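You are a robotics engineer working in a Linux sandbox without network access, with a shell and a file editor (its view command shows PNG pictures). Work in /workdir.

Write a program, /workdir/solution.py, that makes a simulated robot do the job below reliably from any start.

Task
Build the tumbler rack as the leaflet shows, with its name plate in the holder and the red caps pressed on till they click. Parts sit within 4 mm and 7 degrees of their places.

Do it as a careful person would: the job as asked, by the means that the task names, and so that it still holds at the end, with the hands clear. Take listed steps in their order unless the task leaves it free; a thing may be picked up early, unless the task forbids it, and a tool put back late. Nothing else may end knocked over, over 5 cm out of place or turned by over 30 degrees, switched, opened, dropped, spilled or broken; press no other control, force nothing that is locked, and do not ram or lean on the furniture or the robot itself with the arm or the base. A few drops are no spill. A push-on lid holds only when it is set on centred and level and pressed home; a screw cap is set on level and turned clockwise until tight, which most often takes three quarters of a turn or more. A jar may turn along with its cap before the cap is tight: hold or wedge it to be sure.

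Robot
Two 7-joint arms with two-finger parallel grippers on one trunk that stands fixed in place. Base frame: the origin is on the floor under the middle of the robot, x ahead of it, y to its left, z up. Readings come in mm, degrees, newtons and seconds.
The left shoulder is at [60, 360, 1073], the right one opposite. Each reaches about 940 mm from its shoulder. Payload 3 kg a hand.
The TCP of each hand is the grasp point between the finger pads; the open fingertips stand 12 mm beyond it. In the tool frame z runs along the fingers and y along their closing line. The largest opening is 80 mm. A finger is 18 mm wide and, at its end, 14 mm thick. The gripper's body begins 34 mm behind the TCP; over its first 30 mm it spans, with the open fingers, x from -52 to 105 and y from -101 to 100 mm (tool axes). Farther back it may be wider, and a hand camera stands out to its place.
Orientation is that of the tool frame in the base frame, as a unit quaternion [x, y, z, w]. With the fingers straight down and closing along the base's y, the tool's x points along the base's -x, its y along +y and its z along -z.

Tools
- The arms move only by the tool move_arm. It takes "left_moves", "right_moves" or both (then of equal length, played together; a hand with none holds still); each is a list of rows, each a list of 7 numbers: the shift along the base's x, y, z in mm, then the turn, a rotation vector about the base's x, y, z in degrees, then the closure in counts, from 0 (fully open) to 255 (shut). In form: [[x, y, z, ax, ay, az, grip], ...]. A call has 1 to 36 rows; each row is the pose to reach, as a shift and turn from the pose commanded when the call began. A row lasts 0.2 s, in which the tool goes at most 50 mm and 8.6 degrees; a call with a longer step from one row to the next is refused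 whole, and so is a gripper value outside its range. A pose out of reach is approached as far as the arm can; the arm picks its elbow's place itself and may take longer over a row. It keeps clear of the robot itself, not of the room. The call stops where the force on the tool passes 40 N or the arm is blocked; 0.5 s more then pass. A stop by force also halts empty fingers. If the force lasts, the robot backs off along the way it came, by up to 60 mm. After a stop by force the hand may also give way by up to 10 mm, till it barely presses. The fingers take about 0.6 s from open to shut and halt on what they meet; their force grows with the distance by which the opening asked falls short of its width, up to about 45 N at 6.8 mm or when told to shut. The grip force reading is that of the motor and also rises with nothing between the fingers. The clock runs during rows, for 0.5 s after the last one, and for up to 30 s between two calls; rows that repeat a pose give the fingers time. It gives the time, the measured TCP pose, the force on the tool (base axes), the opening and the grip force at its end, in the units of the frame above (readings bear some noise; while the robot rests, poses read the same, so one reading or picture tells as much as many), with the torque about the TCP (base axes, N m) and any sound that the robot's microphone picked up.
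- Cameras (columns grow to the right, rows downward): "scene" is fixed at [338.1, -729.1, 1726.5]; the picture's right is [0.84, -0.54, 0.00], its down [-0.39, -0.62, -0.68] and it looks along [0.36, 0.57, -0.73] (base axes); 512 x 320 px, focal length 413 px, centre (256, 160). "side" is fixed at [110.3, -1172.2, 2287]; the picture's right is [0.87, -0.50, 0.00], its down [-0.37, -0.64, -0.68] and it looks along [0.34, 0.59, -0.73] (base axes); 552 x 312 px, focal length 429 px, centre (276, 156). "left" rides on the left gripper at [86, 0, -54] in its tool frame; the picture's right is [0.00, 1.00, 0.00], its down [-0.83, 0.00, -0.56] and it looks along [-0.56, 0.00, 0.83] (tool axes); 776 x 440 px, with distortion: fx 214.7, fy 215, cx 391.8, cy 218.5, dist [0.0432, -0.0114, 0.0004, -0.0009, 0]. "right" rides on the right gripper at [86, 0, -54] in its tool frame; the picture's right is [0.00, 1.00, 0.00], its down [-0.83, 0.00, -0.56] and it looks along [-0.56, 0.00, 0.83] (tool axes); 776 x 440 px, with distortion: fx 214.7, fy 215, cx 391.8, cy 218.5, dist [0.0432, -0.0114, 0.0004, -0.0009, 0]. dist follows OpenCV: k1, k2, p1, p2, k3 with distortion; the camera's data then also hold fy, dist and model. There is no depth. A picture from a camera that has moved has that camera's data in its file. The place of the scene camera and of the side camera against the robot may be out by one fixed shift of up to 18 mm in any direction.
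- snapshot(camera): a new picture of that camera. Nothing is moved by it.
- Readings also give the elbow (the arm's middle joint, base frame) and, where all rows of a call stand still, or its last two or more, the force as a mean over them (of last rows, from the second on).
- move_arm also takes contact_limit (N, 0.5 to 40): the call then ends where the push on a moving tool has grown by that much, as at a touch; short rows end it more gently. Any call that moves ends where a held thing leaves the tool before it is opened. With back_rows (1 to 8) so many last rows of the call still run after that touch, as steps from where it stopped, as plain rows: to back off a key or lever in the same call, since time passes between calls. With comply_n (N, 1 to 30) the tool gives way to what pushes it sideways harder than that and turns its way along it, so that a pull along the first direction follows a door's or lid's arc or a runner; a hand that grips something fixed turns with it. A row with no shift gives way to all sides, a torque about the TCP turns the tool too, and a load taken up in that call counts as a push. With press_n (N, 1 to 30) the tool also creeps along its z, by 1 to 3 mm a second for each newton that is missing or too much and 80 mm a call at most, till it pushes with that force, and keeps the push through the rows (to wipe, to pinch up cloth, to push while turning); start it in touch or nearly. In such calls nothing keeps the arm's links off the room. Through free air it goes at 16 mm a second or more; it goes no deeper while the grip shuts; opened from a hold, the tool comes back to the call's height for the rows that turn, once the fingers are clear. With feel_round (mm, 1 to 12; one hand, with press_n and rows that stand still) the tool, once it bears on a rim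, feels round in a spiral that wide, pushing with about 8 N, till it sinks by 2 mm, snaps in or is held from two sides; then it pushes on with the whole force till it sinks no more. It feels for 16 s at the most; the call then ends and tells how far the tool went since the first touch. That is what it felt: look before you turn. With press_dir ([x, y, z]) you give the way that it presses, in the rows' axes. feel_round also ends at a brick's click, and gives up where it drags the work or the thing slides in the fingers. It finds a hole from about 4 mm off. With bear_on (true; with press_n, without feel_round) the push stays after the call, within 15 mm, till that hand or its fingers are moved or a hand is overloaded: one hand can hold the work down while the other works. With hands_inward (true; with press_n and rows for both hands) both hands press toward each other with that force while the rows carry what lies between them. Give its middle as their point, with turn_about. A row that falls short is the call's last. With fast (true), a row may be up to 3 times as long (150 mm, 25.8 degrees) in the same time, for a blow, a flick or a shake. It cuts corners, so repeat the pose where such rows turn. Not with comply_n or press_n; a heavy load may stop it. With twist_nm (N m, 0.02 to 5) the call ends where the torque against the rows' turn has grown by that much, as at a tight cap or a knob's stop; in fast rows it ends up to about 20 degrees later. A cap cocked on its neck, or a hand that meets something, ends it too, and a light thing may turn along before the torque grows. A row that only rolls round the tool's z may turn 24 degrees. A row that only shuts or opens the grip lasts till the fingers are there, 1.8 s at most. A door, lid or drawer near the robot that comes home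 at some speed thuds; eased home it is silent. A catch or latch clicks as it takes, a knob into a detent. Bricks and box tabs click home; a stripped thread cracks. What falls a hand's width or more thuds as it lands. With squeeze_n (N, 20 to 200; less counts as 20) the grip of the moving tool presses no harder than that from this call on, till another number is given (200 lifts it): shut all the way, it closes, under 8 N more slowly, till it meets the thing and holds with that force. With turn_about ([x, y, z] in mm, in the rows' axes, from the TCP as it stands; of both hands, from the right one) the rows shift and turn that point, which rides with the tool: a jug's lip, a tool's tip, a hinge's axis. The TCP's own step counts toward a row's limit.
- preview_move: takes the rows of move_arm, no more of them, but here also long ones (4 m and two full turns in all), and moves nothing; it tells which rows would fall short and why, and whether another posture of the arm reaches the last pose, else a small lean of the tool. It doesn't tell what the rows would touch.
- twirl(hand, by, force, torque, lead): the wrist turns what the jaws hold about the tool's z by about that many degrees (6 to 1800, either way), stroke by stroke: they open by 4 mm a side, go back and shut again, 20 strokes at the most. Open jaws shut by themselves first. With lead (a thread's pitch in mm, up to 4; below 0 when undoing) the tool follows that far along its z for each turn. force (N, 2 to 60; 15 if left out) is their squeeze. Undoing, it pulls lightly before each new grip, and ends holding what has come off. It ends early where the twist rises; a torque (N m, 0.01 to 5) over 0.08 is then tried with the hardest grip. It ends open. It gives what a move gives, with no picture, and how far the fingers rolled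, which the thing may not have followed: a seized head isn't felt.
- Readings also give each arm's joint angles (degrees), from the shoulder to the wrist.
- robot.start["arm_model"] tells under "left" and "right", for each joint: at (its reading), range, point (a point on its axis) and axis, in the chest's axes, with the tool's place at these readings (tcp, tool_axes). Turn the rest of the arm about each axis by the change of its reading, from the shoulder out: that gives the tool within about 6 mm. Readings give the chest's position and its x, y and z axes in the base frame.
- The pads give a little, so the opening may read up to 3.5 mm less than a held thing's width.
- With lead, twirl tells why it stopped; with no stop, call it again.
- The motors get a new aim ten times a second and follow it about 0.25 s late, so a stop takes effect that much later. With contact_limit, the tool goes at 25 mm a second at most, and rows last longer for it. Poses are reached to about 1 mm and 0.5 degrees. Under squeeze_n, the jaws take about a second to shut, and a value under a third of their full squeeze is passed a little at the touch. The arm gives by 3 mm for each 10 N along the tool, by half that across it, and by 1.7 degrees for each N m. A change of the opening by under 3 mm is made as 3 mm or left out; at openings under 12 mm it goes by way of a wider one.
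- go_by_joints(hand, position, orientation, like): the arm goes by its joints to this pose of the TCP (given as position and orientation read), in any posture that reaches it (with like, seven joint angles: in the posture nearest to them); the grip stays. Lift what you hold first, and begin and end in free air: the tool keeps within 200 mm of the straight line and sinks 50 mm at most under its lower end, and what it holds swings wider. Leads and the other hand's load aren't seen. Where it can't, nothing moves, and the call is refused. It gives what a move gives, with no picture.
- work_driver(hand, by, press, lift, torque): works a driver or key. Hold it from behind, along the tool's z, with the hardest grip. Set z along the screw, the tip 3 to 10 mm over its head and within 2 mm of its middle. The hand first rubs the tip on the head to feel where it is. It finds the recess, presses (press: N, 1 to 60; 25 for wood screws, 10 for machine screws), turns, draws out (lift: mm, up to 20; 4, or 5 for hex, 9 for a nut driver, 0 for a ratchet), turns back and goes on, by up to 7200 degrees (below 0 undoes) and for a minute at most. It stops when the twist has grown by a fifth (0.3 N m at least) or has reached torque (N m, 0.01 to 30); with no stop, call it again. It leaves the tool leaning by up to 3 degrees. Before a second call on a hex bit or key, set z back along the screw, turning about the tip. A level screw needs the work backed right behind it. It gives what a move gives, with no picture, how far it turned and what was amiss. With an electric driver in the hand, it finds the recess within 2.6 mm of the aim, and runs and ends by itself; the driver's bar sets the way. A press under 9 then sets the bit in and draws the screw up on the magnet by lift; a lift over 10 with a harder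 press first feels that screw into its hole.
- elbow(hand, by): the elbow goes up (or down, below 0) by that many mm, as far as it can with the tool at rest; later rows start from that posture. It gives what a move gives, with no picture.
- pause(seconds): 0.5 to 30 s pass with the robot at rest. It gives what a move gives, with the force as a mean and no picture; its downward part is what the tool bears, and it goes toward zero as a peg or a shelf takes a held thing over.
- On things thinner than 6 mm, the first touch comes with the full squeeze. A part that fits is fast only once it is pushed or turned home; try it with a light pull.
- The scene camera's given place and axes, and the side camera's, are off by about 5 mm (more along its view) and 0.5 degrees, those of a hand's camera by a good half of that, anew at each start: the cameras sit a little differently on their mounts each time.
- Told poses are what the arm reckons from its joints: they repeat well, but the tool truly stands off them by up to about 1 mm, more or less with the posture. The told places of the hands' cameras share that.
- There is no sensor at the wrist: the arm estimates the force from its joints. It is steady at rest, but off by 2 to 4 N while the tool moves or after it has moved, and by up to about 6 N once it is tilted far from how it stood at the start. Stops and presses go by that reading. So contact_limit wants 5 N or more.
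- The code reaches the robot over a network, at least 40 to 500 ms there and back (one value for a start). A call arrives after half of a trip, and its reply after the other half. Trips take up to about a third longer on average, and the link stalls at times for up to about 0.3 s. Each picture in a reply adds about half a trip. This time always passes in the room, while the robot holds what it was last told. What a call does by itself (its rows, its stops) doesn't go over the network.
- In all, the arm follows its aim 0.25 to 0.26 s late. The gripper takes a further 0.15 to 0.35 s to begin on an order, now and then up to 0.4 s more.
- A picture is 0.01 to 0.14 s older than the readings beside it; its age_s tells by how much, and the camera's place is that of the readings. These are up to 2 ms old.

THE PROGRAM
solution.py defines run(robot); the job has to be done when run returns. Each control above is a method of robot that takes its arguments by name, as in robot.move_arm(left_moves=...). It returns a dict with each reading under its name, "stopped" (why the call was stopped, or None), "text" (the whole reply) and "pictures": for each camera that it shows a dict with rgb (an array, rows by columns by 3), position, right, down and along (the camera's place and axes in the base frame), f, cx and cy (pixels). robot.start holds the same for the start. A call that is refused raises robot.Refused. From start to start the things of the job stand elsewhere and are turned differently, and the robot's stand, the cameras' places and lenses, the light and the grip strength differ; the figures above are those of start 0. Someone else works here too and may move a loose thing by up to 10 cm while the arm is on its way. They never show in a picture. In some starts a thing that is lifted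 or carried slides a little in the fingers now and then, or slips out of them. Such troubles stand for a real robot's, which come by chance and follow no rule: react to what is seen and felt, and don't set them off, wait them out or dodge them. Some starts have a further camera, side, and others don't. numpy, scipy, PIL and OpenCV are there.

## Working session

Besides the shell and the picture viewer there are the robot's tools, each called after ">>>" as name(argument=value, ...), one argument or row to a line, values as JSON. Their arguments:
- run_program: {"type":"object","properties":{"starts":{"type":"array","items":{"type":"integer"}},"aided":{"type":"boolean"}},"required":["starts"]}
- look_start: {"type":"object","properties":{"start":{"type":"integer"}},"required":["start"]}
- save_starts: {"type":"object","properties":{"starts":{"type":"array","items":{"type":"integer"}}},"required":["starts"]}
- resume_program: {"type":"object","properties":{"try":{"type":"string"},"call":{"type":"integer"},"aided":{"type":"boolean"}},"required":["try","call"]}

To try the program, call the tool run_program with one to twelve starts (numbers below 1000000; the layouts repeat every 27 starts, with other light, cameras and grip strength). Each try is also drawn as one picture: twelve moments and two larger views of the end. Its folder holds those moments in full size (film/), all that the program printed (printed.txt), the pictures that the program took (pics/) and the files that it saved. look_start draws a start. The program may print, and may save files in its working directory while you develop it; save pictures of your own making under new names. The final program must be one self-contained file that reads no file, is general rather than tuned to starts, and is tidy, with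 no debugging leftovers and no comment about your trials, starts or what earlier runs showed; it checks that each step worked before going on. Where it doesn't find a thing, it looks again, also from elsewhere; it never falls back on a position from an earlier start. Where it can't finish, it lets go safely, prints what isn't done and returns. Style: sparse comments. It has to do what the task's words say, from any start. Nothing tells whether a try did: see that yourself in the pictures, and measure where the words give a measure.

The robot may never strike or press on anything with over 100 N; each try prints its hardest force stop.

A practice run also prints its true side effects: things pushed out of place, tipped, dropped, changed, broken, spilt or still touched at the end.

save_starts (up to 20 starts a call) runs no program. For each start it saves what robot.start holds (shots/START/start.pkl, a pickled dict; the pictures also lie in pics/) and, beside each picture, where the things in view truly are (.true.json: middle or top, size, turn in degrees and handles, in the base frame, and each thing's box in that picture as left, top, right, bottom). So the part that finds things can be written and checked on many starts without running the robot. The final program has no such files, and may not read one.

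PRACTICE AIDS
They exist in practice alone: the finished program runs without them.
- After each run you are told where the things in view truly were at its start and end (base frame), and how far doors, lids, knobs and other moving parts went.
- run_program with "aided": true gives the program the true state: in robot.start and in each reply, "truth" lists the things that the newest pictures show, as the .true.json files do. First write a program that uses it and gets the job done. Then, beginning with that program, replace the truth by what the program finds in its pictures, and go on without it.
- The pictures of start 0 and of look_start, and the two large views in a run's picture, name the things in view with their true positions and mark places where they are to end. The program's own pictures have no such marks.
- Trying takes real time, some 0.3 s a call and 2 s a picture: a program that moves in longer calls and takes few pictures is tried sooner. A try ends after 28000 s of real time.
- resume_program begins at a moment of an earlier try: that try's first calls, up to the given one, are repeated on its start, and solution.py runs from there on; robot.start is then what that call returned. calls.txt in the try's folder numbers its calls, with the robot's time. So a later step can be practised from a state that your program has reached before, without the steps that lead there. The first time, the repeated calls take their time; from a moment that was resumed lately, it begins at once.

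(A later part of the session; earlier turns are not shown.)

>>> run_program(
  starts=[1031,1063,1092,1126,1154,1184,1051,1080,1110,1142,1175,1043],
)

```text
start 1031: the program ran to its end; ended at 671 s after 422 calls; force stops 0; side effects: none; picture: runs/038_start1031/film.png
truly, at the start (base frame, mm): rack floor middle [775.0, -25.0, 752.0], turned -90.0 degrees; corner post middle [826.0, -220.0, 801.0], turned -4.0 degrees; corner post middle [816.0, -479.0, 793.0], turned -59.0 degrees; corner post middle [955.0, -463.0, 793.0], turned 86.0 degrees; corner post middle [773.0, -426.0, 801.0], turned -92.0 degrees; rack wall middle [779.0, 402.0, 788.0], turned 1.0 degrees; rack wall middle [779.0, 371.0, 788.0], turned 1.0 degrees; rack wall middle [780.0, 340.0, 788.0], turned 1.0 degrees; rack wall middle [781.0, 309.0, 788.0], turned 1.0 degrees; lower divider middle [781.0, 278.0, 787.0], turned 1.0 degrees; upper divider middle [782.0, 216.0, 787.0], turned 1.0 degrees; lower divider middle [782.0, 247.0, 787.0], turned 1.0 degrees; upper divider middle [783.0, 185.0, 787.0], turned 1.0 degrees; name plate middle [685.0, -335.0, 773.0], turned -90.0 degrees; post cap middle [824.0, -281.0, 755.0], turned 85.0 degrees; post cap middle [774.0, -369.0, 755.0], turned 159.0 degrees
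truly, at the end (base frame, mm): rack floor middle [690.0, 25.0, 752.0], turned -93.0 degrees; corner post middle [809.0, -100.0, 800.0], turned -1.0 degrees; corner post middle [586.0, 148.0, 800.0], turned -92.0 degrees; corner post middle [573.0, -87.0, 800.0], turned 177.0 degrees; corner post middle [822.0, 136.0, 800.0], turned -93.0 degrees; rack wall middle [705.0, 143.0, 804.0], turned -3.0 degrees; rack wall middle [580.0, 31.0, 804.0], turned -93.0 degrees; rack wall middle [816.0, 19.0, 804.0], turned -93.0 degrees; rack wall middle [691.0, -93.0, 804.0], turned -3.0 degrees; lower divider middle [659.0, 27.0, 803.0], turned -93.0 degrees; upper divider middle [696.0, -14.0, 803.0], turned -3.0 degrees; lower divider middle [737.0, 23.0, 803.0], turned -93.0 degrees; upper divider middle [701.0, 64.0, 803.0], turned -3.0 degrees; name plate middle [555.0, 32.0, 771.0], turned -93.0 degrees; post cap middle [822.0, 136.0, 852.0], turned 110.0 degrees; post cap middle [809.0, -100.0, 852.0], turned 104.0 degrees
Setback: an arm was stopped.
Setback: the lower divider slipped out.
The rack is built.

start 1063: the program ran to its end; ended at 648 s after 419 calls; force stops 0; side effects: none; picture: runs/038_start1063/film.png
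truly, at the start (base frame, mm): rack floor middle [771.0, -8.0, 752.0], turned -97.0 degrees; corner post middle [791.0, -264.0, 801.0], turned -74.0 degrees; corner post middle [788.0, -433.0, 801.0], turned 22.0 degrees; corner post middle [873.0, -480.0, 793.0], turned 17.0 degrees; corner post middle [865.0, -428.0, 803.0], turned -90.0 degrees; rack wall middle [775.0, 409.0, 788.0], turned -3.0 degrees; rack wall middle [774.0, 378.0, 788.0], turned -3.0 degrees; rack wall middle [772.0, 347.0, 788.0], turned -3.0 degrees; rack wall middle [771.0, 316.0, 788.0], turned -3.0 degrees; lower divider middle [769.0, 285.0, 787.0], turned -3.0 degrees; upper divider middle [767.0, 223.0, 787.0], turned -3.0 degrees; lower divider middle [768.0, 254.0, 787.0], turned -3.0 degrees; upper divider middle [765.0, 192.0, 787.0], turned -3.0 degrees; name plate middle [685.0, -335.0, 773.0], turned -90.0 degrees; post cap middle [765.0, -211.0, 755.0], turned -75.0 degrees; post cap middle [763.0, -316.0, 755.0], turned -69.0 degrees
truly, at the end (base frame, mm): rack floor middle [688.0, 1.0, 752.0], turned -90.0 degrees; corner post middle [813.0, 119.0, 800.0], turned -89.0 degrees; corner post middle [813.0, -117.0, 800.0], turned 1.0 degrees; corner post middle [577.0, -118.0, 800.0], turned 90.0 degrees; corner post middle [577.0, 118.0, 800.0], turned 0.0 degrees; rack wall middle [577.0, 0.0, 804.0], turned -90.0 degrees; rack wall middle [696.0, 119.0, 804.0], turned 0.0 degrees; rack wall middle [696.0, -118.0, 804.0], turned 0.0 degrees; rack wall middle [813.0, 1.0, 804.0], turned -90.0 degrees; lower divider middle [734.0, 1.0, 803.0], turned -90.0 degrees; upper divider middle [695.0, -38.0, 803.0], turned 0.0 degrees; lower divider middle [656.0, 1.0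, 803.0], turned -90.0 degrees; upper divider middle [695.0, 40.0, 803.0], turned 0.0 degrees; name plate middle [553.0, 1.0, 771.0], turned -90.0 degrees; post cap middle [813.0, -117.0, 852.0], turned -81.0 degrees; post cap middle [813.0, 119.0, 852.0], turned -10.0 degrees
Setback: the upper divider slipped out.
Setback: the rack is not seen.
The rack is built.

start 1092: the program ran to its end; ended at 909 s after 473 calls; force stops 0; side effects: none; picture: runs/038_start1092/film.png
truly, at the start (base frame, mm): rack floor middle [771.0, 72.0, 752.0], turned -81.0 degrees; corner post middle [811.0, -155.0, 801.0], turned 129.0 degrees; corner post middle [838.0, -387.0, 793.0], turned -51.0 degrees; corner post middle [766.0, -397.0, 793.0], turned -61.0 degrees; corner post middle [824.0, -296.0, 801.0], turned 41.0 degrees; rack wall middle [769.0, 505.0, 788.0], turned 0.0 degrees; rack wall middle [769.0, 474.0, 788.0], turned 0.0 degrees; rack wall middle [769.0, 443.0, 788.0], turned 0.0 degrees; rack wall middle [769.0, 412.0, 788.0], turned 0.0 degrees; lower divider middle [769.0, 381.0, 787.0], turned 0.0 degrees; upper divider middle [769.0, 319.0, 787.0], turned 0.0 degrees; lower divider middle [769.0, 350.0, 787.0], turned 0.0 degrees; upper divider middle [769.0, 288.0, 787.0], turned 0.0 degrees; name plate middle [685.0, -235.0, 773.0], turned -90.0 degrees; post cap middle [922.0, -266.0, 755.0], turned -92.0 degrees; post cap middle [762.0, -251.0, 755.0], turned 177.0 degrees
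truly, at the end (base frame, mm): rack floor middle [696.0, 47.0, 752.0], turned -85.0 degrees; corner post middle [832.0, -60.0, 800.0], turned 95.0 degrees; corner post middle [597.0, -81.0, 800.0], turned -85.0 degrees; corner post middle [811.0, 176.0, 800.0], turned -85.0 degrees; corner post middle [575.0, 154.0, 800.0], turned 95.0 degrees; rack wall middle [586.0, 36.0, 804.0], turned -85.0 degrees; rack wall middle [693.0, 165.0, 804.0], turned 5.0 degrees; rack wall middle [715.0, -71.0, 804.0], turned 5.0 degrees; rack wall middle [822.0, 58.0, 804.0], turned -85.0 degrees; lower divider middle [664.0, 44.0, 803.0], turned -85.0 degrees; upper divider middle [707.0, 8.0, 803.0], turned 5.0 degrees; lower divider middle [743.0, 51.0, 803.0], turned -85.0 degrees; upper divider middle [700.0, 86.0, 803.0], turned 5.0 degrees; name plate middle [562.0, 34.0, 771.0], turned -85.0 degrees; post cap middle [832.0, -60.0, 852.0], turned -85.0 degrees; post cap middle [811.0, 176.0, 852.0], turned 177.0 degrees
The rack is built.

start 1126: the program ran to its end; ended at 900 s after 506 calls; force stops 0; side effects: none; picture: runs/038_start1126/film.png
truly, at the start (base frame, mm): rack floor middle [776.0, 87.0, 752.0], turned -79.0 degrees; corner post middle [932.0, -281.0, 801.0], turned -13.0 degrees; corner post middle [849.0, -386.0, 793.0], turned 75.0 degrees; corner post middle [837.0, -204.0, 801.0], turned 173.0 degrees; corner post middle [876.0, -335.0, 803.0], turned -91.0 degrees; rack wall middle [769.0, 513.0, 788.0], turned -1.0 degrees; rack wall middle [768.0, 482.0, 788.0], turned -1.0 degrees; rack wall middle [768.0, 451.0, 788.0], turned -1.0 degrees; rack wall middle [768.0, 420.0, 788.0], turned -1.0 degrees; lower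 divider middle [767.0, 389.0, 787.0], turned -1.0 degrees; upper divider middle [767.0, 327.0, 787.0], turned -1.0 degrees; lower divider middle [767.0, 358.0, 787.0], turned -1.0 degrees; upper divider middle [767.0, 296.0, 787.0], turned -1.0 degrees; name plate middle [698.0, -238.0, 773.0], turned -91.0 degrees; post cap middle [929.0, -365.0, 755.0], turned -71.0 degrees; post cap middle [788.0, -209.0, 755.0], turned -91.0 degrees
truly, at the end (base frame, mm): rack floor middle [693.0, 41.0, 752.0], turned -89.0 degrees; corner post middle [584.0, -79.0, 800.0], turned 91.0 degrees; corner post middle [820.0, -75.0, 800.0], turned 2.0 degrees; corner post middle [816.0, 161.0, 800.0], turned -179.0 degrees; corner post middle [580.0, 157.0, 800.0], turned -88.0 degrees; rack wall middle [582.0, 38.0, 804.0], turned -89.0 degrees; rack wall middle [699.0, 159.0, 804.0], turned 1.0 degrees; rack wall middle [818.0, 42.0, 804.0], turned -89.0 degrees; rack wall middle [703.0, -78.0, 804.0], turned 1.0 degrees; lower divider middle [661.0, 40.0, 803.0], turned -89.0 degrees; upper divider middle [700.0, 79.0, 803.0], turned 1.0 degrees; lower divider middle [740.0, 41.0, 803.0], turned -89.0 degrees; upper divider middle [701.0, 1.0, 803.0], turned 1.0 degrees; name plate middle [558.0, 39.0, 771.0], turned -89.0 degrees; post cap middle [816.0, 161.0, 852.0], turned -57.0 degrees; post cap middle [820.0, -75.0, 852.0], turned -115.0 degrees
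Setback: the rack wall slipped out.
The rack is built.

start 1154: the program ran to its end; ended at 834 s after 438 calls; force stops 0; side effects: none; picture: runs/038_start1154/film.png
truly, at the start (base frame, mm): rack floor middle [786.0, 82.0, 752.0], turned -90.0 degrees; corner post middle [865.0, -142.0, 803.0], turned -90.0 degrees; corner post middle [865.0, -204.0, 803.0], turned -90.0 degrees; corner post middle [941.0, -278.0, 793.0], turned -78.0 degrees; corner post middle [825.0, -375.0, 793.0], turned -77.0 degrees; rack wall middle [775.0, 493.0, 788.0], turned 0.0 degrees; rack wall middle [775.0, 462.0, 788.0], turned 0.0 degrees; rack wall middle [775.0, 431.0, 788.0], turned 0.0 degrees; rack wall middle [775.0, 400.0, 788.0], turned 0.0 degrees; lower divider middle [775.0, 369.0, 787.0], turned 0.0 degrees; upper divider middle [775.0, 307.0, 787.0], turned 0.0 degrees; lower divider middle [775.0, 338.0, 787.0], turned 0.0 degrees; upper divider middle [775.0, 276.0, 787.0], turned 0.0 degrees; name plate middle [685.0, -235.0, 773.0], turned -90.0 degrees; post cap middle [786.0, -127.0, 755.0], turned -8.0 degrees; post cap middle [775.0, -204.0, 755.0], turned -90.0 degrees
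truly, at the end (base frame, mm): rack floor middle [695.0, 46.0, 752.0], turned -89.0 degrees; corner post middle [581.0, 161.0, 800.0], turned -89.0 degrees; corner post middle [823.0, -69.0, 800.0], turned -89.0 degrees; corner post middle [587.0, -75.0, 800.0], turned 1.0 degrees; corner post middle [818.0, 167.0, 800.0], turned -89.0 degrees; rack wall middle [699.0, 164.0, 804.0], turned 1.0 degrees; rack wall middle [584.0, 43.0, 804.0], turned -88.0 degrees; rack wall middle [706.0, -72.0, 804.0], turned 1.0 degrees; rack wall middle [820.0, 48.0, 804.0], turned -89.0 degrees; lower divider middle [741.0, 46.0, 803.0], turned -88.0 degrees; upper divider middle [703.0, 6.0, 803.0], turned 1.0 degrees; lower divider middle [662.0, 45.0, 803.0], turned -88.0 degrees; upper divider middle [700.0, 84.0, 803.0], turned 1.0 degrees; name plate middle [559.0, 43.0, 771.0], turned -89.0 degrees; post cap middle [587.0, -75.0, 852.0], turned -7.0 degrees; post cap middle [823.0, -69.0, 852.0], turned -117.0 degrees
The rack is built.

start 1184: the program ran to its end; ended at 657 s after 398 calls; force stops 0; side effects: none; picture: runs/038_start1184/film.png
truly, at the start (base frame, mm): rack floor middle [776.0, -77.0, 752.0], turned -84.0 degrees; corner post middle [865.0, -292.0, 803.0], turned -90.0 degrees; corner post middle [865.0, -354.0, 803.0], turned -90.0 degrees; corner post middle [920.0, -526.0, 793.0], turned 155.0 degrees; corner post middle [801.0, -536.0, 793.0], turned 136.0 degrees; rack wall middle [781.0, 341.0, 788.0], turned 0.0 degrees; rack wall middle [781.0, 310.0, 788.0], turned 0.0 degrees; rack wall middle [781.0, 279.0, 788.0], turned 0.0 degrees; rack wall middle [781.0, 248.0, 788.0], turned 0.0 degrees; lower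 divider middle [781.0, 217.0, 787.0], turned 0.0 degrees; upper divider middle [781.0, 155.0, 787.0], turned 0.0 degrees; lower divider middle [781.0, 186.0, 787.0], turned 0.0 degrees; upper divider middle [781.0, 124.0, 787.0], turned 0.0 degrees; name plate middle [685.0, -385.0, 773.0], turned -90.0 degrees; post cap middle [775.0, -292.0, 755.0], turned -90.0 degrees; post cap middle [933.0, -439.0, 753.0], turned 132.0 degrees
truly, at the end (base frame, mm): rack floor middle [694.0, -47.0, 752.0], turned -89.0 degrees; corner post middle [585.0, -167.0, 800.0], turned -89.0 degrees; corner post middle [581.0, 69.0, 800.0], turned -88.0 degrees; corner post middle [822.0, -163.0, 800.0], turned -179.0 degrees; corner post middle [817.0, 74.0, 800.0], turned -179.0 degrees; rack wall middle [704.0, -165.0, 804.0], turned 1.0 degrees; rack wall middle [699.0, 72.0, 804.0], turned 1.0 degrees; rack wall middle [583.0, -48.0, 804.0], turned -89.0 degrees; rack wall middle [820.0, -45.0, 804.0], turned -89.0 degrees; lower divider middle [662.0, -47.0, 803.0], turned -89.0 degrees; upper divider middle [702.0, -86.0, 803.0], turned 1.0 degrees; lower divider middle [740.0, -46.0, 803.0], turned -89.0 degrees; upper divider middle [700.0, -8.0, 803.0], turned 1.0 degrees; name plate middle [559.0, -49.0, 771.0], turned -89.0 degrees; post cap middle [581.0, 69.0, 852.0], turned -77.0 degrees; post cap middle [585.0, -167.0, 852.0], turned -150.0 degrees
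The rack is built.

start 1051: the program ran to its end; ended at 762 s after 414 calls; force stops 0; side effects: none; picture: runs/038_start1051/film.png
truly, at the start (base frame, mm): rack floor middle [773.0, -35.0, 752.0], turned -98.0 degrees; corner post middle [865.0, -242.0, 803.0], turned -90.0 degrees; corner post middle [918.0, -379.0, 801.0], turned 156.0 degrees; corner post middle [865.0, -366.0, 803.0], turned -90.0 degrees; corner post middle [773.0, -299.0, 801.0], turned 42.0 degrees; rack wall middle [794.0, 409.0, 788.0], turned -4.0 degrees; rack wall middle [792.0, 378.0, 788.0], turned -4.0 degrees; rack wall middle [790.0, 347.0, 788.0], turned -4.0 degrees; rack wall middle [787.0, 316.0, 788.0], turned -4.0 degrees; lower divider middle [785.0, 285.0, 787.0], turned -4.0 degrees; upper divider middle [781.0, 224.0, 787.0], turned -4.0 degrees; lower divider middle [783.0, 254.0, 787.0], turned -4.0 degrees; upper divider middle [778.0, 193.0, 787.0], turned -4.0 degrees; name plate middle [685.0, -335.0, 773.0], turned -90.0 degrees; post cap middle [775.0, -242.0, 755.0], turned -90.0 degrees; post cap middle [914.0, -487.0, 747.0], turned -74.0 degrees
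truly, at the end (base frame, mm): rack floor middle [699.0, -6.0, 752.0], turned -94.0 degrees; corner post middle [597.0, 120.0, 800.0], turned -94.0 degrees; corner post middle [579.0, -115.0, 800.0], turned 175.0 degrees; corner post middle [814.0, -133.0, 800.0], turned -94.0 degrees; corner post middle [832.0, 103.0, 800.0], turned 86.0 degrees; rack wall middle [824.0, -15.0, 804.0], turned -94.0 degrees; rack wall middle [588.0, 3.0, 804.0], turned -94.0 degrees; rack wall middle [715.0, 112.0, 804.0], turned -4.0 degrees; rack wall middle [697.0, -124.0, 804.0], turned -4.0 degrees; lower divider middle [667.0, -3.0, 803.0], turned -95.0 degrees; upper divider middle [703.0, -45.0, 803.0], turned -4.0 degrees; lower divider middle [745.0, -9.0, 803.0], turned -95.0 degrees; upper divider middle [710.0, 33.0, 803.0], turned -5.0 degrees; name plate middle [564.0, 4.0, 771.0], turned -94.0 degrees; post cap middle [814.0, -133.0, 851.0], turned -95.0 degrees; post cap middle [579.0, -115.0, 852.0], turned 14.0 degrees
Setback: the post cap slipped out.
The rack is built.

start 1080: the program ran to its end; ended at 624 s after 407 calls; force stops 0; side effects: none; picture: runs/038_start1080/film.png
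truly, at the start (base frame, mm): rack floor middle [771.0, 38.0, 752.0], turned -89.0 degrees; corner post middle [865.0, -192.0, 803.0], turned -90.0 degrees; corner post middle [939.0, -353.0, 793.0], turned 128.0 degrees; corner post middle [811.0, -307.0, 801.0], turned 106.0 degrees; corner post middle [874.0, -446.0, 791.0], turned 1.0 degrees; rack wall middle [791.0, 448.0, 788.0], turned -4.0 degrees; rack wall middle [789.0, 417.0, 788.0], turned -4.0 degrees; rack wall middle [787.0, 386.0, 788.0], turned -4.0 degrees; rack wall middle [785.0, 355.0, 788.0], turned -4.0 degrees; lower divider middle [783.0, 324.0, 787.0], turned -4.0 degrees; upper divider middle [780.0, 263.0, 787.0], turned -4.0 degrees; lower divider middle [782.0, 294.0, 787.0], turned -4.0 degrees; upper divider middle [778.0, 232.0, 787.0], turned -4.0 degrees; name plate middle [685.0, -285.0, 773.0], turned -90.0 degrees; post cap middle [775.0, -192.0, 755.0], turned -90.0 degrees; post cap middle [775.0, -254.0, 755.0], turned -90.0 degrees
truly, at the end (base frame, mm): rack floor middle [691.0, 4.0, 752.0], turned -89.0 degrees; corner post middle [819.0, -111.0, 800.0], turned -87.0 degrees; corner post middle [578.0, 119.0, 800.0], turned -178.0 degrees; corner post middle [814.0, 125.0, 800.0], turned 91.0 degrees; corner post middle [583.0, -117.0, 800.0], turned -179.0 degrees; rack wall middle [580.0, 2.0, 804.0], turned -89.0 degrees; rack wall middle [696.0, 122.0, 804.0], turned 1.0 degrees; rack wall middle [816.0, 8.0, 804.0], turned -89.0 degrees; rack wall middle [701.0, -114.0, 804.0], turned 1.0 degrees; lower divider middle [737.0, 5.0, 803.0], turned -89.0 degrees; upper divider middle [698.0, -36.0, 803.0], turned 1.0 degrees; lower divider middle [659.0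, 3.0, 803.0], turned -89.0 degrees; upper divider middle [698.0, 43.0, 803.0], turned 1.0 degrees; name plate middle [556.0, 1.0, 771.0], turned -88.0 degrees; post cap middle [578.0, 119.0, 852.0], turned -90.0 degrees; post cap middle [819.0, -111.0, 852.0], turned -95.0 degrees
The rack is built.

start 1110: the program ran to its end; ended at 613 s after 382 calls; force stops 0; side effects: none; picture: runs/038_start1110/film.png
truly, at the start (base frame, mm): rack floor middle [775.0, 25.0, 752.0], turned -90.0 degrees; corner post middle [865.0, -192.0, 803.0], turned -90.0 degrees; corner post middle [943.0, -305.0, 793.0], turned -52.0 degrees; corner post middle [770.0, -314.0, 801.0], turned -63.0 degrees; corner post middle [920.0, -398.0, 801.0], turned 148.0 degrees; rack wall middle [768.0, 451.0, 788.0], turned 0.0 degrees; rack wall middle [768.0, 420.0, 788.0], turned 0.0 degrees; rack wall middle [768.0, 389.0, 788.0], turned 0.0 degrees; rack wall middle [768.0, 358.0, 788.0], turned 0.0 degrees; lower divider middle [768.0, 327.0, 787.0], turned 0.0 degrees; upper divider middle [768.0, 265.0, 787.0], turned 0.0 degrees; lower divider middle [768.0, 296.0, 787.0], turned 0.0 degrees; upper divider middle [768.0, 234.0, 787.0], turned 0.0 degrees; name plate middle [685.0, -285.0, 773.0], turned -90.0 degrees; post cap middle [804.0, -194.0, 755.0], turned -4.0 degrees; post cap middle [824.0, -265.0, 755.0], turned -98.0 degrees
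truly, at the end (base frame, mm): rack floor middle [689.0, 1.0, 752.0], turned -90.0 degrees; corner post middle [815.0, 119.0, 800.0], turned -90.0 degrees; corner post middle [578.0, -117.0, 800.0], turned 0.0 degrees; corner post middle [814.0, -117.0, 800.0], turned -90.0 degrees; corner post middle [579.0, 119.0, 800.0], turned 180.0 degrees; rack wall middle [578.0, 1.0, 804.0], turned -90.0 degrees; rack wall middle [697.0, 120.0, 804.0], turned 0.0 degrees; rack wall middle [697.0, -117.0, 804.0], turned 0.0 degrees; rack wall middle [815.0, 1.0, 804.0], turned -90.0 degrees; lower divider middle [657.0, 1.0, 803.0], turned -90.0 degrees; upper divider middle [696.0, -39.0, 803.0], turned 0.0 degrees; lower divider middle [736.0, 1.0, 803.0], turned -90.0 degrees; upper divider middle [697.0, 40.0, 803.0], turned 0.0 degrees; name plate middle [554.0, 1.0, 771.0], turned -91.0 degrees; post cap middle [579.0, 119.0, 852.0], turned -1.0 degrees; post cap middle [814.0, -117.0, 852.0], turned -99.0 degrees
The rack is built.

start 1142: the program ran to its end; ended at 845 s after 469 calls; force stops 0; side effects: none; picture: runs/038_start1142/film.png
truly, at the start (base frame, mm): rack floor middle [775.0, -41.0, 752.0], turned -86.0 degrees; corner post middle [865.0, -242.0, 803.0], turned -90.0 degrees; corner post middle [907.0, -494.0, 793.0], turned 97.0 degrees; corner post middle [820.0, -421.0, 801.0], turned -90.0 degrees; corner post middle [784.0, -482.0, 793.0], turned -115.0 degrees; rack wall middle [765.0, 409.0, 788.0], turned 0.0 degrees; rack wall middle [765.0, 378.0, 788.0], turned 0.0 degrees; rack wall middle [765.0, 347.0, 788.0], turned 0.0 degrees; rack wall middle [765.0, 316.0, 788.0], turned 0.0 degrees; lower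 divider middle [765.0, 285.0, 787.0], turned 0.0 degrees; upper divider middle [764.0, 223.0, 787.0], turned 0.0 degrees; lower divider middle [765.0, 254.0, 787.0], turned 0.0 degrees; upper divider middle [764.0, 192.0, 787.0], turned 0.0 degrees; name plate middle [685.0, -335.0, 773.0], turned -90.0 degrees; post cap middle [775.0, -242.0, 755.0], turned -90.0 degrees; post cap middle [775.0, -304.0, 755.0], turned -90.0 degrees
truly, at the end (base frame, mm): rack floor middle [693.0, 6.0, 752.0], turned -88.0 degrees; corner post middle [814.0, 129.0, 800.0], turned -88.0 degrees; corner post middle [587.0, -116.0, 800.0], turned -178.0 degrees; corner post middle [578.0, 121.0, 800.0], turned 92.0 degrees; corner post middle [822.0, -107.0, 800.0], turned -88.0 degrees; rack wall middle [582.0, 3.0, 804.0], turned -88.0 degrees; rack wall middle [696.0, 125.0, 804.0], turned 2.0 degrees; rack wall middle [818.0, 11.0, 804.0], turned -88.0 degrees; rack wall middle [705.0, -111.0, 804.0], turned 2.0 degrees; lower divider middle [740.0, 8.0, 803.0], turned -88.0 degrees; upper divider middle [702.0, -33.0, 803.0], turned 2.0 degrees; lower divider middle [661.0, 5.0, 803.0], turned -88.0 degrees; upper divider middle [699.0, 46.0, 803.0], turned 2.0 degrees; name plate middle [557.0, 1.0, 771.0], turned -88.0 degrees; post cap middle [822.0, -107.0, 852.0], turned -101.0 degrees; post cap middle [814.0, 129.0, 852.0], turned -106.0 degrees
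Setback: the corner post slipped out.
Setback: the rack wall slipped out.
Setback: the post cap slipped out.
Setback: the post cap is no longer where it was.
The rack is built.

start 1175: the program ran to its end; ended at 638 s after 406 calls; force stops 0; side effects: none; picture: runs/038_start1175/film.png
truly, at the start (base frame, mm): rack floor middle [773.0, 45.0, 752.0], turned -84.0 degrees; corner post middle [781.0, -187.0, 801.0], turned -163.0 degrees; corner post middle [941.0, -399.0, 793.0], turned -123.0 degrees; corner post middle [845.0, -443.0, 793.0], turned 96.0 degrees; corner post middle [940.0, -304.0, 793.0], turned 95.0 degrees; rack wall middle [765.0, 456.0, 788.0], turned -1.0 degrees; rack wall middle [764.0, 425.0, 788.0], turned -1.0 degrees; rack wall middle [764.0, 394.0, 788.0], turned -1.0 degrees; rack wall middle [763.0, 363.0, 788.0], turned -1.0 degrees; lower divider middle [763.0, 332.0, 787.0], turned -1.0 degrees; upper divider middle [762.0, 270.0, 787.0], turned -1.0 degrees; lower divider middle [762.0, 301.0, 787.0], turned -1.0 degrees; upper divider middle [761.0, 239.0, 787.0], turned -1.0 degrees; name plate middle [685.0, -285.0, 773.0], turned -90.0 degrees; post cap middle [768.0, -445.0, 747.0], turned 10.0 degrees; post cap middle [815.0, -265.0, 755.0], turned -175.0 degrees
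truly, at the end (base frame, mm): rack floor middle [695.0, 3.0, 752.0], turned -87.0 degrees; corner post middle [815.0, 127.0, 800.0], turned -177.0 degrees; corner post middle [590.0, -120.0, 800.0], turned 3.0 degrees; corner post middle [826.0, -109.0, 800.0], turned -177.0 degrees; corner post middle [579.0, 115.0, 800.0], turned 93.0 degrees; rack wall middle [820.0, 10.0, 804.0], turned -87.0 degrees; rack wall middle [708.0, -114.0, 804.0], turned 3.0 degrees; rack wall middle [697.0, 121.0, 804.0], turned 3.0 degrees; rack wall middle [584.0, -3.0, 804.0], turned -87.0 degrees; lower divider middle [663.0, 1.0, 803.0], turned -87.0 degrees; upper divider middle [704.0, -36.0, 803.0], turned 3.0 degrees; lower divider middle [742.0, 5.0, 803.0], turned -87.0 degrees; upper divider middle [701.0, 42.0, 803.0], turned 3.0 degrees; name plate middle [561.0, -4.0, 771.0], turned -87.0 degrees; post cap middle [579.0, 115.0, 852.0], turned 67.0 degrees; post cap middle [826.0, -109.0, 852.0], turned -169.0 degrees
The rack is built.

start 1043: the program ran to its end; ended at 728 s after 420 calls; force stops 0; side effects: none; picture: runs/038_start1043/film.png
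truly, at the start (base frame, mm): rack floor middle [725.0, 34.0, 752.0], turned -4.0 degrees; corner post middle [865.0, -192.0, 803.0], turned -90.0 degrees; corner post middle [947.0, -395.0, 793.0], turned 171.0 degrees; corner post middle [952.0, -323.0, 793.0], turned 86.0 degrees; corner post middle [865.0, -425.0, 793.0], turned 97.0 degrees; rack wall middle [773.0, 449.0, 788.0], turned 1.0 degrees; rack wall middle [773.0, 418.0, 788.0], turned 1.0 degrees; rack wall middle [774.0, 387.0, 788.0], turned 1.0 degrees; rack wall middle [774.0, 356.0, 788.0], turned 1.0 degrees; lower divider middle [775.0, 325.0, 787.0], turned 1.0 degrees; upper divider middle [776.0, 263.0, 787.0], turned 1.0 degrees; lower divider middle [776.0, 294.0, 787.0], turned 1.0 degrees; upper divider middle [777.0, 232.0, 787.0], turned 1.0 degrees; name plate middle [685.0, -285.0, 773.0], turned -90.0 degrees; post cap middle [775.0, -192.0, 755.0], turned -90.0 degrees; post cap middle [775.0, -254.0, 755.0], turned -90.0 degrees
truly, at the end (base frame, mm): rack floor middle [676.0, 12.0, 752.0], turned 2.0 degrees; corner post middle [790.0, 141.0, 800.0], turned -88.0 degrees; corner post middle [553.0, 133.0, 800.0], turned -88.0 degrees; corner post middle [562.0, -103.0, 800.0], turned -177.0 degrees; corner post middle [798.0, -95.0, 800.0], turned 92.0 degrees; rack wall middle [558.0, 16.0, 804.0], turned -88.0 degrees; rack wall middle [672.0, 138.0, 804.0], turned 2.0 degrees; rack wall middle [681.0, -99.0, 804.0], turned 2.0 degrees; rack wall middle [794.0, 23.0, 804.0], turned -88.0 degrees; lower divider middle [677.0, -20.0, 803.0], turned 2.0 degrees; upper divider middle [715.0, 20.0, 803.0], turned -88.0 degrees; lower divider middle [675.0, 59.0, 803.0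], turned 2.0 degrees; upper divider middle [637.0, 18.0, 803.0], turned -88.0 degrees; name plate middle [681.0, -124.0, 771.0], turned -178.0 degrees; post cap middle [553.0, 133.0, 852.0], turned -95.0 degrees; post cap middle [798.0, -95.0, 852.0], turned -87.0 degrees
Setback: the rack wall slipped out.
The rack is built.
```

```bash
cd /workdir; for d in runs/038*; do echo == $d; grep -A6 OFFSET $d/log.txt | grep -e lowered -e pressed -e feel | sed -e 's/  */ /g' -e 's/.*press_dir[^}]*}//' | cut -c1-260; done; grep -h feel_round runs/038*/log.txt | wc -l
```

```text
== runs/038_start1031
 lowered [ 1.2 -0.5 7.9 0.5 -0.3 0. ]
 the right tool went since the first touch: [-1.1, 0.8, 0.1]
 pressed [ 0.2 0.4 8.2 0.4 -0.6 -0.8] False
 lowered [1.8 0.1 1.1 0.4 0.2 0.2]
 pressed [ 2. 0.7 -1.3 0.3 -0.4 -0. ] True
== runs/038_start1043
 lowered [ 0.7 0.3 0.3 0.2 -0.1 -0.3]
 pressed [ 3. 1.7 -0.9 0.6 -0.7 -0.3] True
 lowered [ 1.1 -0.1 9. 0.1 0.2 -0.1]
 the right tool went since the first touch: [0.4, 2.6, 0.2]
 pressed [ 1.3 3.1 9.1 -0.2 -0.2 -1.2] False
== runs/038_start1051
 lowered [-0.4 1.1 6.1 0.3 -0.1 0.3]
 pressed [ 2.5 2.4 -0.6 0.6 -1.1 0.4] True
 lowered [ 0.2 1.1 1. 0.2 -0.5 0.4]
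 pressed [ 0.8 1.7 -0.8 0.5 -1.1 0.6] True
== runs/038_start1063
 lowered [ 1.1 0.1 1.1 -0.2 -0.1 -0.3]
 pressed [ 2.5 -0.1 -2. -0.1 -0.5 -0.4] True
== runs/038_start1080
 lowered [ 0.7 0.3 8.7 0.1 -0.5 0.2]
 the right tool went since the first touch: [-1.8, 0.4, 0.0]
 pressed [-1. 0.8 8.6 0.4 -0.6 -1.1] False
 lowered [ 1.3 0. 9.1 0.3 -0.1 -0.1]
 the right tool went since the first touch: [0.1, -2.0, -7.9] | heard: snap | stopped in row 8 (right hand): it sank and bears again, or is held from two sides; the commanded pose is now the measured one
 pressed [ 0.9 -2.3 0.8 -0.3 0.3 -0.1] True
== runs/038_start1092
 lowered [ 0.2 0.9 1.3 0.4 -0.7 -0.1]
 pressed [ 2.8 1.6 -1.7 0.6 -1.8 -0. ] True
 lowered [0.3 0.1 1. 0.1 0.1 0.1]
 pressed [ 0.1 0.9 -1.3 -0. 0.1 0.1] True
== runs/038_start1110
 lowered [ 1.4 0.1 2. 0. -0.5 -0.3]
 pressed [ 3.7 0.8 -1.4 0.6 -1. -0. ] True
 lowered [ 0.6 0.9 -0.2 0.1 -0.1 0.2]
 pressed [ 2. 2.6 -6.3 0.3 -0.6 -0. ] True
== runs/038_start1126
 lowered [-0.3 1.2 8.4 0.2 -0.2 0. ]
 the right tool went since the first touch: [0.4, 2.6, 0.2]
 pressed [ 0.1 4.4 1.3 -0.1 -0. -1. ] False
 lowered [ 0.9 -0.2 1.5 -0.6 0.2 -0. ]
 pressed [ 3.8 -0.6 -1. -0.6 -0.7 0. ] True
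== runs/038_start1142
 lowered [ 0.6 0.7 9.1 0.3 -0.5 -0. ]
 the right tool went since the first touch: [1.1, 1.2, -8.3] | heard: snap | stopped in row 8 (right hand): it sank and bears again, or is held from two sides; the commanded pose is now the measured one
 pressed [ 2.2 1.8 0.2 0.7 -0.8 0.1] True
 lowered [ 0.5 0.1 8.7 -0.1 0.2 -0. ]
 the right tool went since the first touch: [1.9, 0.3, 0.2]
 pressed [ 2.4 0.3 8.9 0.1 0.1 -1.2] False
== runs/038_start1154
 lowered [-0. 0.5 8.5 0. -0.1 0.1]
 the right tool went since the first touch: [-0.3, 2.0, 0.3]
 pressed [ 0.8 2.1 1.3 0.1 -0.4 0.1] False
 lowered [-0.2 -1.6 0.5 0.1 -0.4 0.1]
 pressed [ 1.3 -1.9 -1.2 -0. -0.7 0. ] True
== runs/038_start1175
 lowered [ 0.6 0.5 8.3 -0. -0.1 -0. ]
 the right tool went since the first touch: [-0.9, 2.0, -7.2] | heard: snap | stopped in row 8 (right hand): it sank and bears again, or is held from two sides; the commanded pose is now the measured one
 pressed [-0.1 2.3 0.5 0.4 -0.1 -0. ] True
== runs/038_start1184
 lowered [ 1.4 -0.5 1.1 0.1 -0.1 0. ]
 pressed [ 3.2 -0.3 -1.6 0.3 -0.9 0.1] True
 lowered [ 0.9 -1. 6.7 -0.1 -0.1 0. ]
 pressed [ 2.1 -0.9 -4.1 -0.2 -0.8 0. ] True
11
```

```bash
cd /workdir && grep -B6 -A3 "SETBACK an arm" runs/038_start1031/log.txt | sed 's/  */ /g' | cut -c1-330; echo; grep -B14 -A8 "SETBACK the rack is not" runs/038_start1063/log.txt | sed 's/  */ /g' | cut -c1-250
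```

```text
 #85 t144 r 2 [ 815.6 -479.8 822.4] [ 0. -0. 121.] err [-0.3 -0. -0.8 -0.1 0.5 -0.4] F [ 0.5 0.7 -0.3] M [0.01, 0.14, -0.06] gap 49.80 q [ -10 58 2 65 -2 57 -129] {'contact_limit': 8} 
 #86 t145 r 1 [ 815.5 -479.8 822.2] [ -0. 0. 121.] err [-0.2 -0. -0.5 -0.1 0.3 -0.3] F [ 0.7 0.7 -0.5] M gap 27.90 q [ -10 58 2 65 -2 57 -129] 
 #87 t147 r 3 [ 815.4 -479.8 850. ] [ -0. 0. 121.] err [-0.4 -0. -0.1 -0.1 0.1 -0.2] F [ 0.2 -0.8 -0.7] M gap 27.60 q [ -10 55 2 66 -2 59 -129] 
 plan corner post right 0.55 from [ 814.6 -480.3 768.6] yaw 120.7 tilt 0.4 to [582.3 114.8 746. ] yaw 90.4 tilt 0.0 seat grasp [ 0.1 0. 81.3] (28, 80.0) [ -0. 0. 0. 121.] [ 0. 0. -0. 90.] 41.46 100.46
 #89 t153 r 28 [582.3 114.9 867.3] [ 0. 0. 90.] err [-0.1 0.1 0. 0.2 -0.2 0. ] F [ 1.4 0.1 -0.8] M gap 27.60 q [ 40 41 2 89 -2 50 -47] 
 #90 t154 r 1 [582.3 114.9 857.3] [ 0. 0. 90.] err [ 0.2 0.2 9.3 0.2 -0.2 0. ] F [ 1.2 -0.1 1.1] M [-0.03, 0.05, -0.19] gap 27.60 q [ 40 41 2 89 -2 50 -47] {'contact_limit': 9} stopped in row 1 (right hand): the force on the tool changed by as much as was asked; the commanded pose now lies on the row's line, as far along as the 
SETBACK an arm was stopped 
 #91 t155 r 2 [582.5 115.1 901.6] [ 0. -0. 90.] err [-0.4 0.1 -1. -0. 0. 0. ] F [ 0.2 0.2 -0.6] M gap 27.60 q [ 40 38 2 89 -2 53 -47] 
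 view #92 right
 still 0.51 slid 0.80

MARK 390 1455 s real
PLAN post cap right 213.00 from [ 935.7 -424.2 746.1] yaw -2.6 tilt 13.5 to [ 575.9 -117.4 844. ] yaw 75.0 tilt 0.0 seat grasp [-6.5 0. 16.6] (34, 52) [ -5. -33. 0. -0.] [ 44. -12. 0. 75.] 6.97 308.53
 #393 t608 r 17 [ 933.1 -418.6 818.5] [ -5. -33. -0.] err [ 0.2 0. 0.8 0. -0.2 -0. ] F [ 0.9 -0.9 1.1] M gap 52.50 q [ 13 76 -31 51 43 27 -20] 
 view #394 right
 confirm post cap 0.55 32 0.78 [-0.5 -1.5 -0. 0.4 0.4 -0.5]
 #395 t609 r 3 [ 932.7 -422.7 785.4] [ -5. -33. -1.] err [-0.5 -0.4 0.1 0.1 -0.2 -0.1] F [ 0.6 -0.4 1.8] M gap 52.50 q [ 11 82 -30 46 42 26 -18] 
 #396 t611 r 2 [ 932.6 -424.4 763.6] [ -5. -33. -1.] err [-0. 1.5 0.1 0.1 -0. 0.2] F [ 0.9 -0.6 2.3] M [0.24, 0.02, -0.05] gap 52.50 q [ 9 86 -30 40 41 27 -16] {'contact_limit': 8} 
 #397 t612 r 1 [ 932.6 -423.9 763.7] [ -5. -33. -1.] err [-0.2 0.6 -0.3 0.1 -0. 0.2] F [ 0.6 -1.3 0.8] M gap 32.50 q [ 9 86 -30 40 41 27 -16] 
 #398 t614 r 3 [ 932.6 -423.7 791.6] [ -5. -33. -1.] err [-0.1 0. -1. 0. 0.1 0.2] F [ 1.4 -1.1 0.9] M gap 32.50 q [ 10 81 -29 46 41 27 -18] 
 plan post cap right 0.96 from [ 935.2 -425. 773.2] yaw -2.9 tilt 13.8 to [ 575.9 -117.4 844. ] yaw 75.0 tilt 0.0 seat grasp [-6.7 -0. 16.3] (32, 80.0) [ -4. -33. 0. -1.] [ 45. -12. 0. 75.] 13.17 308.14
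 #400 t620 r 26 [ 574.2 -123.9 891.3] [ 45. -12. 75.] err [ 0.3 -0.5 -0.1 -0.2 0.1 -0.1] F [1.4 0.5 1.1] M gap 32.50 q [ -2 18 22 131 82 31 -130] 
 #401 t621 r 1 [ 574.2 -123.9 881.3] [ 45. -12. 75.] err [ 0.4 0. 0.5 -0.3 0.1 -0.1] F [ 0.7 -0.3 0.3] M [-0.12, -0.05, 0.08] gap 32.50 q [ -2 19 22 130 82 30 -131] {'contact_limit': 9} 
 view #402 right
 register right 0.60 0.62 1088 [ 0.1 -1.1 -0.1 -0.1 0.1 -0. ]
SETBACK the rack is not seen 
 #403 t623 r 2 [ 574.6 -123.9 916.8] [ 44. -12. 75.] err [-0.4 -0.4 -0.2 -0. -0. 0. ] F [ 0.7 -0.2 1.4] M gap 32.50 q [ -2 14 22 132 79 32 -125] 
 view #404 right
 still 0.58 slid 0.70
 held 0.70 [69.7] 46 [-1.5 0.6 2.3 -1. 3.8 0.6] [1.3 0.5 0.4 0.6 0.6 0.8] [-0.1 0. -0. ]
 plan post cap right 0.64 from [ 575.8 -115.5 899.8] yaw 75.3 tilt 4.2 to [ 575.9 -117.4 844. ] yaw 90.0 tilt 0.0 seat grasp [-10. -0.4 16.2] (32, 80.0) [ 44. -12. 0. 75.] [50. -1. 0. 90.] 316.09 279.87
 #406 t626 r 5 [ 576.3 -127.5 891.2] [50. -1. 90.] err [-0.3 0.1 -0.7 0.1 0. -0.1] F [ 1.2 -0.9 1.3] M gap 32.50 q [ -5 20 20 127 70 44 -135] 
 #407 t627 r 1 [ 576.3 -127.5 881.2] [50. -1. 90.] err [-0.2 0.2 -0.1 0.2 -0. -0.1] F [ 1.3 -0.3 1.3] M [-0.29, -0.12, 0.26] gap 32.50 q [ -5 22 20 127 71 44 -136] {'contact_limit': 9} 
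 #409 t630 l 14 [392.2 -68.1 922. ] [ -8. -29. -15.] err [-0.1 -0.6 -0.3 0.2 -0.2 -0.2] F [ 2.5 -1.7 1.9] M gap 80.00 q [ -6 15 58 136 -76 30 100] 
```

```bash
cd /workdir && for s in 1031 1126 1154 1142; do echo == $s; grep -B2 -A5 feel_round runs/038_start$s/log.txt | sed 's/  */ /g' | cut -c1-420; done
```

```text
== 1031
 #368 t574 r 2 [ 811.4 -101.6 856.5] [ 8. -6. 56.] err [ 1.1 -0.6 10.9 0.5 -0.3 0. ] F [ 0.5 0.9 -1.6] M [-0.05, -0.03, -0.05] gap 33.00 q [ 7 57 17 65 -9 52 -36] {'contact_limit': 10} stopped in row 2 (right hand): the force on the tool changed by as much as was asked; the commanded pose now lies on the row's line, as far along as the tool got
 lowered [ 1.2 -0.5 7.9 0.5 -0.3 0. ]
 #369 t592 r 8 [ 812.5 -102.2 867.4] [ 9. -6. 56.] err [-1.1 0.9 0.3 -0.2 -0.3 -0.9] F [1.3 0.8 7.2] M [-0.08, 0.05, -0.12] gap 33.00 q [ 8 56 16 66 -9 51 -35] {'press_n': 30.0, 'press_dir': [0, 0, -1], 'feel_round': 3} the right tool went since the first touch: [-1.1, 0.8, 0.1]
 pressed [ 0.2 0.4 8.2 0.4 -0.6 -0.8] False
 #370 t592 r 1 [ 811.4 -101.3 900.6] [ 8. -6. 56.] err [-2.2 0.2 -6.5 -0.5 0.5 1. ] F [ 1.9 1.4 -1.6] M gap 33.00 q [ 7 54 17 66 -9 54 -35] 
 plan post cap right 0.73 from [ 809.3 -100.7 879.4] yaw -33.0 tilt 0.2 to [809.5 -99.8 844. ] yaw -33.2 tilt 0.0 seat grasp [ 0.2 -0.4 14.7] (33, 80.0) [ 8. -6. 0. 57.] [ 8. -5. 0. 56.] 41.83 40.73
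 #372 t593 r 1 [ 809.5 -100.3 889.7] [ 8. -5. 56.] err [0.6 0.3 1.5 0.4 0.1 0.1] F [-0.1 0.6 -1.3] M gap 33.00 q [ 7 55 17 65 -9 54 -36] 
 #373 t594 r 1 [ 809.5 -100.3 879.7] [ 8. -5. 56.] err [0.6 0.3 0.6 0.4 0.1 0.2] F [ 0.1 2.3 -0.4] M [-0.25, -0.07, -0.1] gap 33.00 q [ 7 55 17 65 -9 53 -36] {'contact_limit': 9} 
== 1126
 #407 t682 r 2 [579.1 156.7 853.9] [ -1. -1. 136.] err [-0.3 1.2 11.4 0.2 -0.2 0. ] F [-1.1 -0.7 -0.3] M [0.21, 0.09, -0.15] gap 31.80 q [ 26 50 26 79 -25 57 -78] {'contact_limit': 10} stopped in row 2 (right hand): the force on the tool changed by as much as was asked; the commanded pose now lies on the row's line, as far along as the tool got
 lowered [-0.3 1.2 8.4 0.2 -0.2 0. ]
 #408 t700 r 8 [578.8 157.9 865.3] [ -1. -1. 136.] err [ 0.4 3.2 -7.1 -0.3 0.2 -1. ] F [-1.4 -2.3 6.9] M [0.05, -0.01, -0.13] gap 31.80 q [ 27 51 25 78 -25 57 -77] {'press_n': 30.0, 'press_dir': [0, 0, -1], 'feel_round': 3} the right tool went since the first touch: [0.4, 2.6, 0.2]
 pressed [ 0.1 4.4 1.3 -0.1 -0. -1. ] False
 #409 t701 r 1 [579.2 161.1 890.6] [ -1. -1. 135.] err [-0.8 -1.5 -5.6 -0. 0. 1. ] F [ 0.2 1.9 -1.6] M gap 31.80 q [ 26 48 26 78 -24 59 -78] 
 plan post cap right 7.54 from [578.6 159.2 872. ] yaw 15.7 tilt 0.2 to [579.4 158.6 844. ] yaw 15.6 tilt 0.0 seat grasp [-0.1 0.4 13. ] (32, 80.0) [ -1. -1. 0. 136.] [ -1. -1. 0. 136.] 72.67 73.08
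 #411 t704 r 1 [579.2 159. 888. ] [ -1. -1. 136.] err [ 0.7 0.9 0.8 -0.2 -0.1 0. ] F [-0.1 1.5 -0.9] M gap 31.80 q [ 26 48 26 78 -24 59 -79] 
 #412 t706 r 1 [579.2 159. 878. ] [ -1. -1. 136.] err [ 0.1 -0.3 0.3 0.2 0.3 0. ] F [-1.6 0.4 -0.4] M [0.12, -0.21, -0.18] gap 31.80 q [ 26 49 26 78 -24 58 -79] {'contact_limit': 9} 
== 1154
 #351 t629 r 2 [578.7 162.6 853.9] [-1. 1. 31.] err [-0.1 0.4 11.5 0. -0.1 0.1] F [ 1.2 -0.1 0.6] M [0.14, 0.09, 0.05] gap 32.40 q [49 48 -6 77 6 57 11] {'contact_limit': 10} stopped in row 2 (right hand): the force on the tool changed by as much as was asked; the commanded pose now lies on the row's line, as far along as the tool got
 lowered [-0. 0.5 8.5 0. -0.1 0.1]
 #352 t647 r 8 [578.6 163. 865.4] [-1. 1. 31.] err [ 0.8 1.6 -7.2 0.1 -0.2 0. ] F [ 2. -1.6 9.5] M [0.04, -0.1, -0.15] gap 32.40 q [49 49 -5 76 5 56 12] {'press_n': 30.0, 'press_dir': [0, 0, -1], 'feel_round': 3} the right tool went since the first touch: [-0.3, 2.0, 0.3]
 pressed [ 0.8 2.1 1.3 0.1 -0.4 0.1] False
 #353 t648 r 1 [579.4 164.6 890.5] [-0. 1. 31.] err [-2.2 0.9 -6.1 -0.1 0.3 -0. ] F [ 1.4 -0.2 -1.2] M gap 32.40 q [49 46 -4 76 4 59 12] 
 plan post cap right 7.81 from [577.7 165.4 872. ] yaw 1.0 tilt 0.2 to [581.3 161.5 844. ] yaw 60.9 tilt 0.0 seat grasp [-0.5 0.1 12.4] (32, 80.0) [-1. 1. 0. 31.] [-2. -0. 0. 91.] 64.92 66.63
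 #355 t655 r 10 [580.9 161.1 887.4] [-2. -0. 91.] err [-0. -0.9 1.2 0.1 0. -0.2] F [ 0.4 -0.2 1.5] M gap 32.40 q [ 41 46 6 77 -6 59 -42] 
 #356 t656 r 1 [580.9 161.1 877.4] [-2. -0. 91.] err [ 0.1 -0.6 0.4 0.2 -0. 0.3] F [1.1 0.8 1.8] M [0.1, 0.06, 0.13] gap 32.40 q [ 41 47 6 77 -6 58 -43] {'contact_limit': 9} 
== 1142
 #404 t717 r 2 [ 820.5 -108.4 856.7] [ 6. -6. 47.] err [ 0.5 0.6 12.1 0.3 -0.5 -0. ] F [ 2.1 -1.2 0.7] M [0.08, 0.21, 0.04] gap 32.70 q [ 37 63 -35 59 40 60 -45] {'contact_limit': 10} stopped in row 2 (right hand): the force on the tool changed by as much as was asked; the commanded pose now lies on the row's line, as far along as the tool got
 lowered [ 0.6 0.7 9.1 0.3 -0.5 -0. ]
 #405 t720 r 8 [ 821. -107.8 868.8] [ 6. -6. 47.] err [ 1.5 1. -8.9 0.4 -0.3 0.1] F [-0.3 -2.7 4.7] M [0.25, 0.01, 0.11] gap 32.30 q [ 36 64 -34 60 40 58 -46] {'press_n': 30.0, 'press_dir': [0, 0, -1], 'feel_round': 3} the right tool went since the first touch: [1.1, 1.2, -8.3] | heard: snap | stopped in row 8 (right hand): it sank and bears again, or is held from two sides; the commanded pose is now the measured one
 pressed [ 2.2 1.8 0.2 0.7 -0.8 0.1] True
 #406 t721 r 1 [ 822.5 -106.8 859.9] [ 7. -6. 47.] err [ 0.2 0.1 -1.3 -0. 0. -0. ] F [ 3.4 -1.1 -0.3] M gap 45.20 q [ 36 64 -33 60 40 58 -46] 
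 #407 t722 r 2 [ 822.6 -106.6 943.4] [ 7. -6. 47.] err [-0.3 0. 0.7 -0. 0. 0. ] F [ 4.3 -0.8 -0.4] M gap 45.20 q [ 36 57 -34 59 37 65 -44] 
MARK 407 1592 s real
PLAN post cap right 202.83 from [ 833.7 -261.9 748.1] yaw 12.8 tilt 0.0 to [578.3 121. 844. ] yaw 16.9 tilt 0.0 seat grasp [ 0. 0. 13.8] (34, 52) [ 0. -0. 0. 13.] [ 0. -0. 0. 17.] 19.63 100.16
--
 #450 t792 r 2 [ 584.6 -114. 857. ] [ -7. -30. 167.] err [ 0.5 0.1 11.7 -0.1 0.2 -0. ] F [ 1.8 -2.9 0.8] M [0.27, 0.13, 0.19] gap 32.70 q [ 84 35 -51 134 24 4 -148] {'contact_limit': 10} stopped in row 2 (right hand): the force on the tool changed by as much as was asked; the commanded pose now lies on the row's line, as far along as the tool got
 lowered [ 0.5 0.1 8.7 -0.1 0.2 -0. ]
 #451 t809 r 8 [ 585.1 -113.9 868.7] [ -7. -30. 167.] err [ 1.9 0.2 0.2 0.2 -0.1 -1.1] F [0.9 1. 8.4] M [0.13, 0.25, -0.03] gap 32.70 q [ 83 35 -51 134 20 4 -143] {'press_n': 30.0, 'press_dir': [0, 0, -1], 'feel_round': 3} the right tool went since the first touch: [1.9, 0.3, 0.2]
 pressed [ 2.4 0.3 8.9 0.1 0.1 -1.2] False
 #452 t810 r 1 [ 587. -113.7 901. ] [ -7. -30. 166.] err [ 0.5 -1.3 -3.5 -0.1 -0.1 1.1] F [ 2.6 -3.1 -0.8] M gap 32.70 q [ 87 32 -56 135 17 6 -143] 
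 plan post cap right 0.36 from [ 590.6 -116.1 881.2] yaw 16.8 tilt 0.1 to [ 585.9 -116.5 844. ] yaw 16.9 tilt 0.0 seat grasp [-2.7 2. 16.3] (33, 80.0) [ -7. -30. 0. 167.] [ -7. -30. 0. 167.] 297.82 298.21
 #454 t812 r 1 [ 582.8 -115.4 891.3] [ -7. -30. 167.] err [-0.1 -0.6 0.2 0.1 0. -0.1] F [ 2.1 -3.1 0.7] M gap 32.70 q [ 87 32 -56 136 17 5 -143] 
 #455 t813 r 1 [ 582.8 -115.4 881.3] [ -7. -30. 167.] err [-0.4 0. 0.1 0.1 0. -0. ] F [ 0.8 -3.5 0.6] M [0.42, -0.01, 0.27] gap 32.70 q [ 85 33 -53 136 17 4 -143] {'contact_limit': 9} 
```

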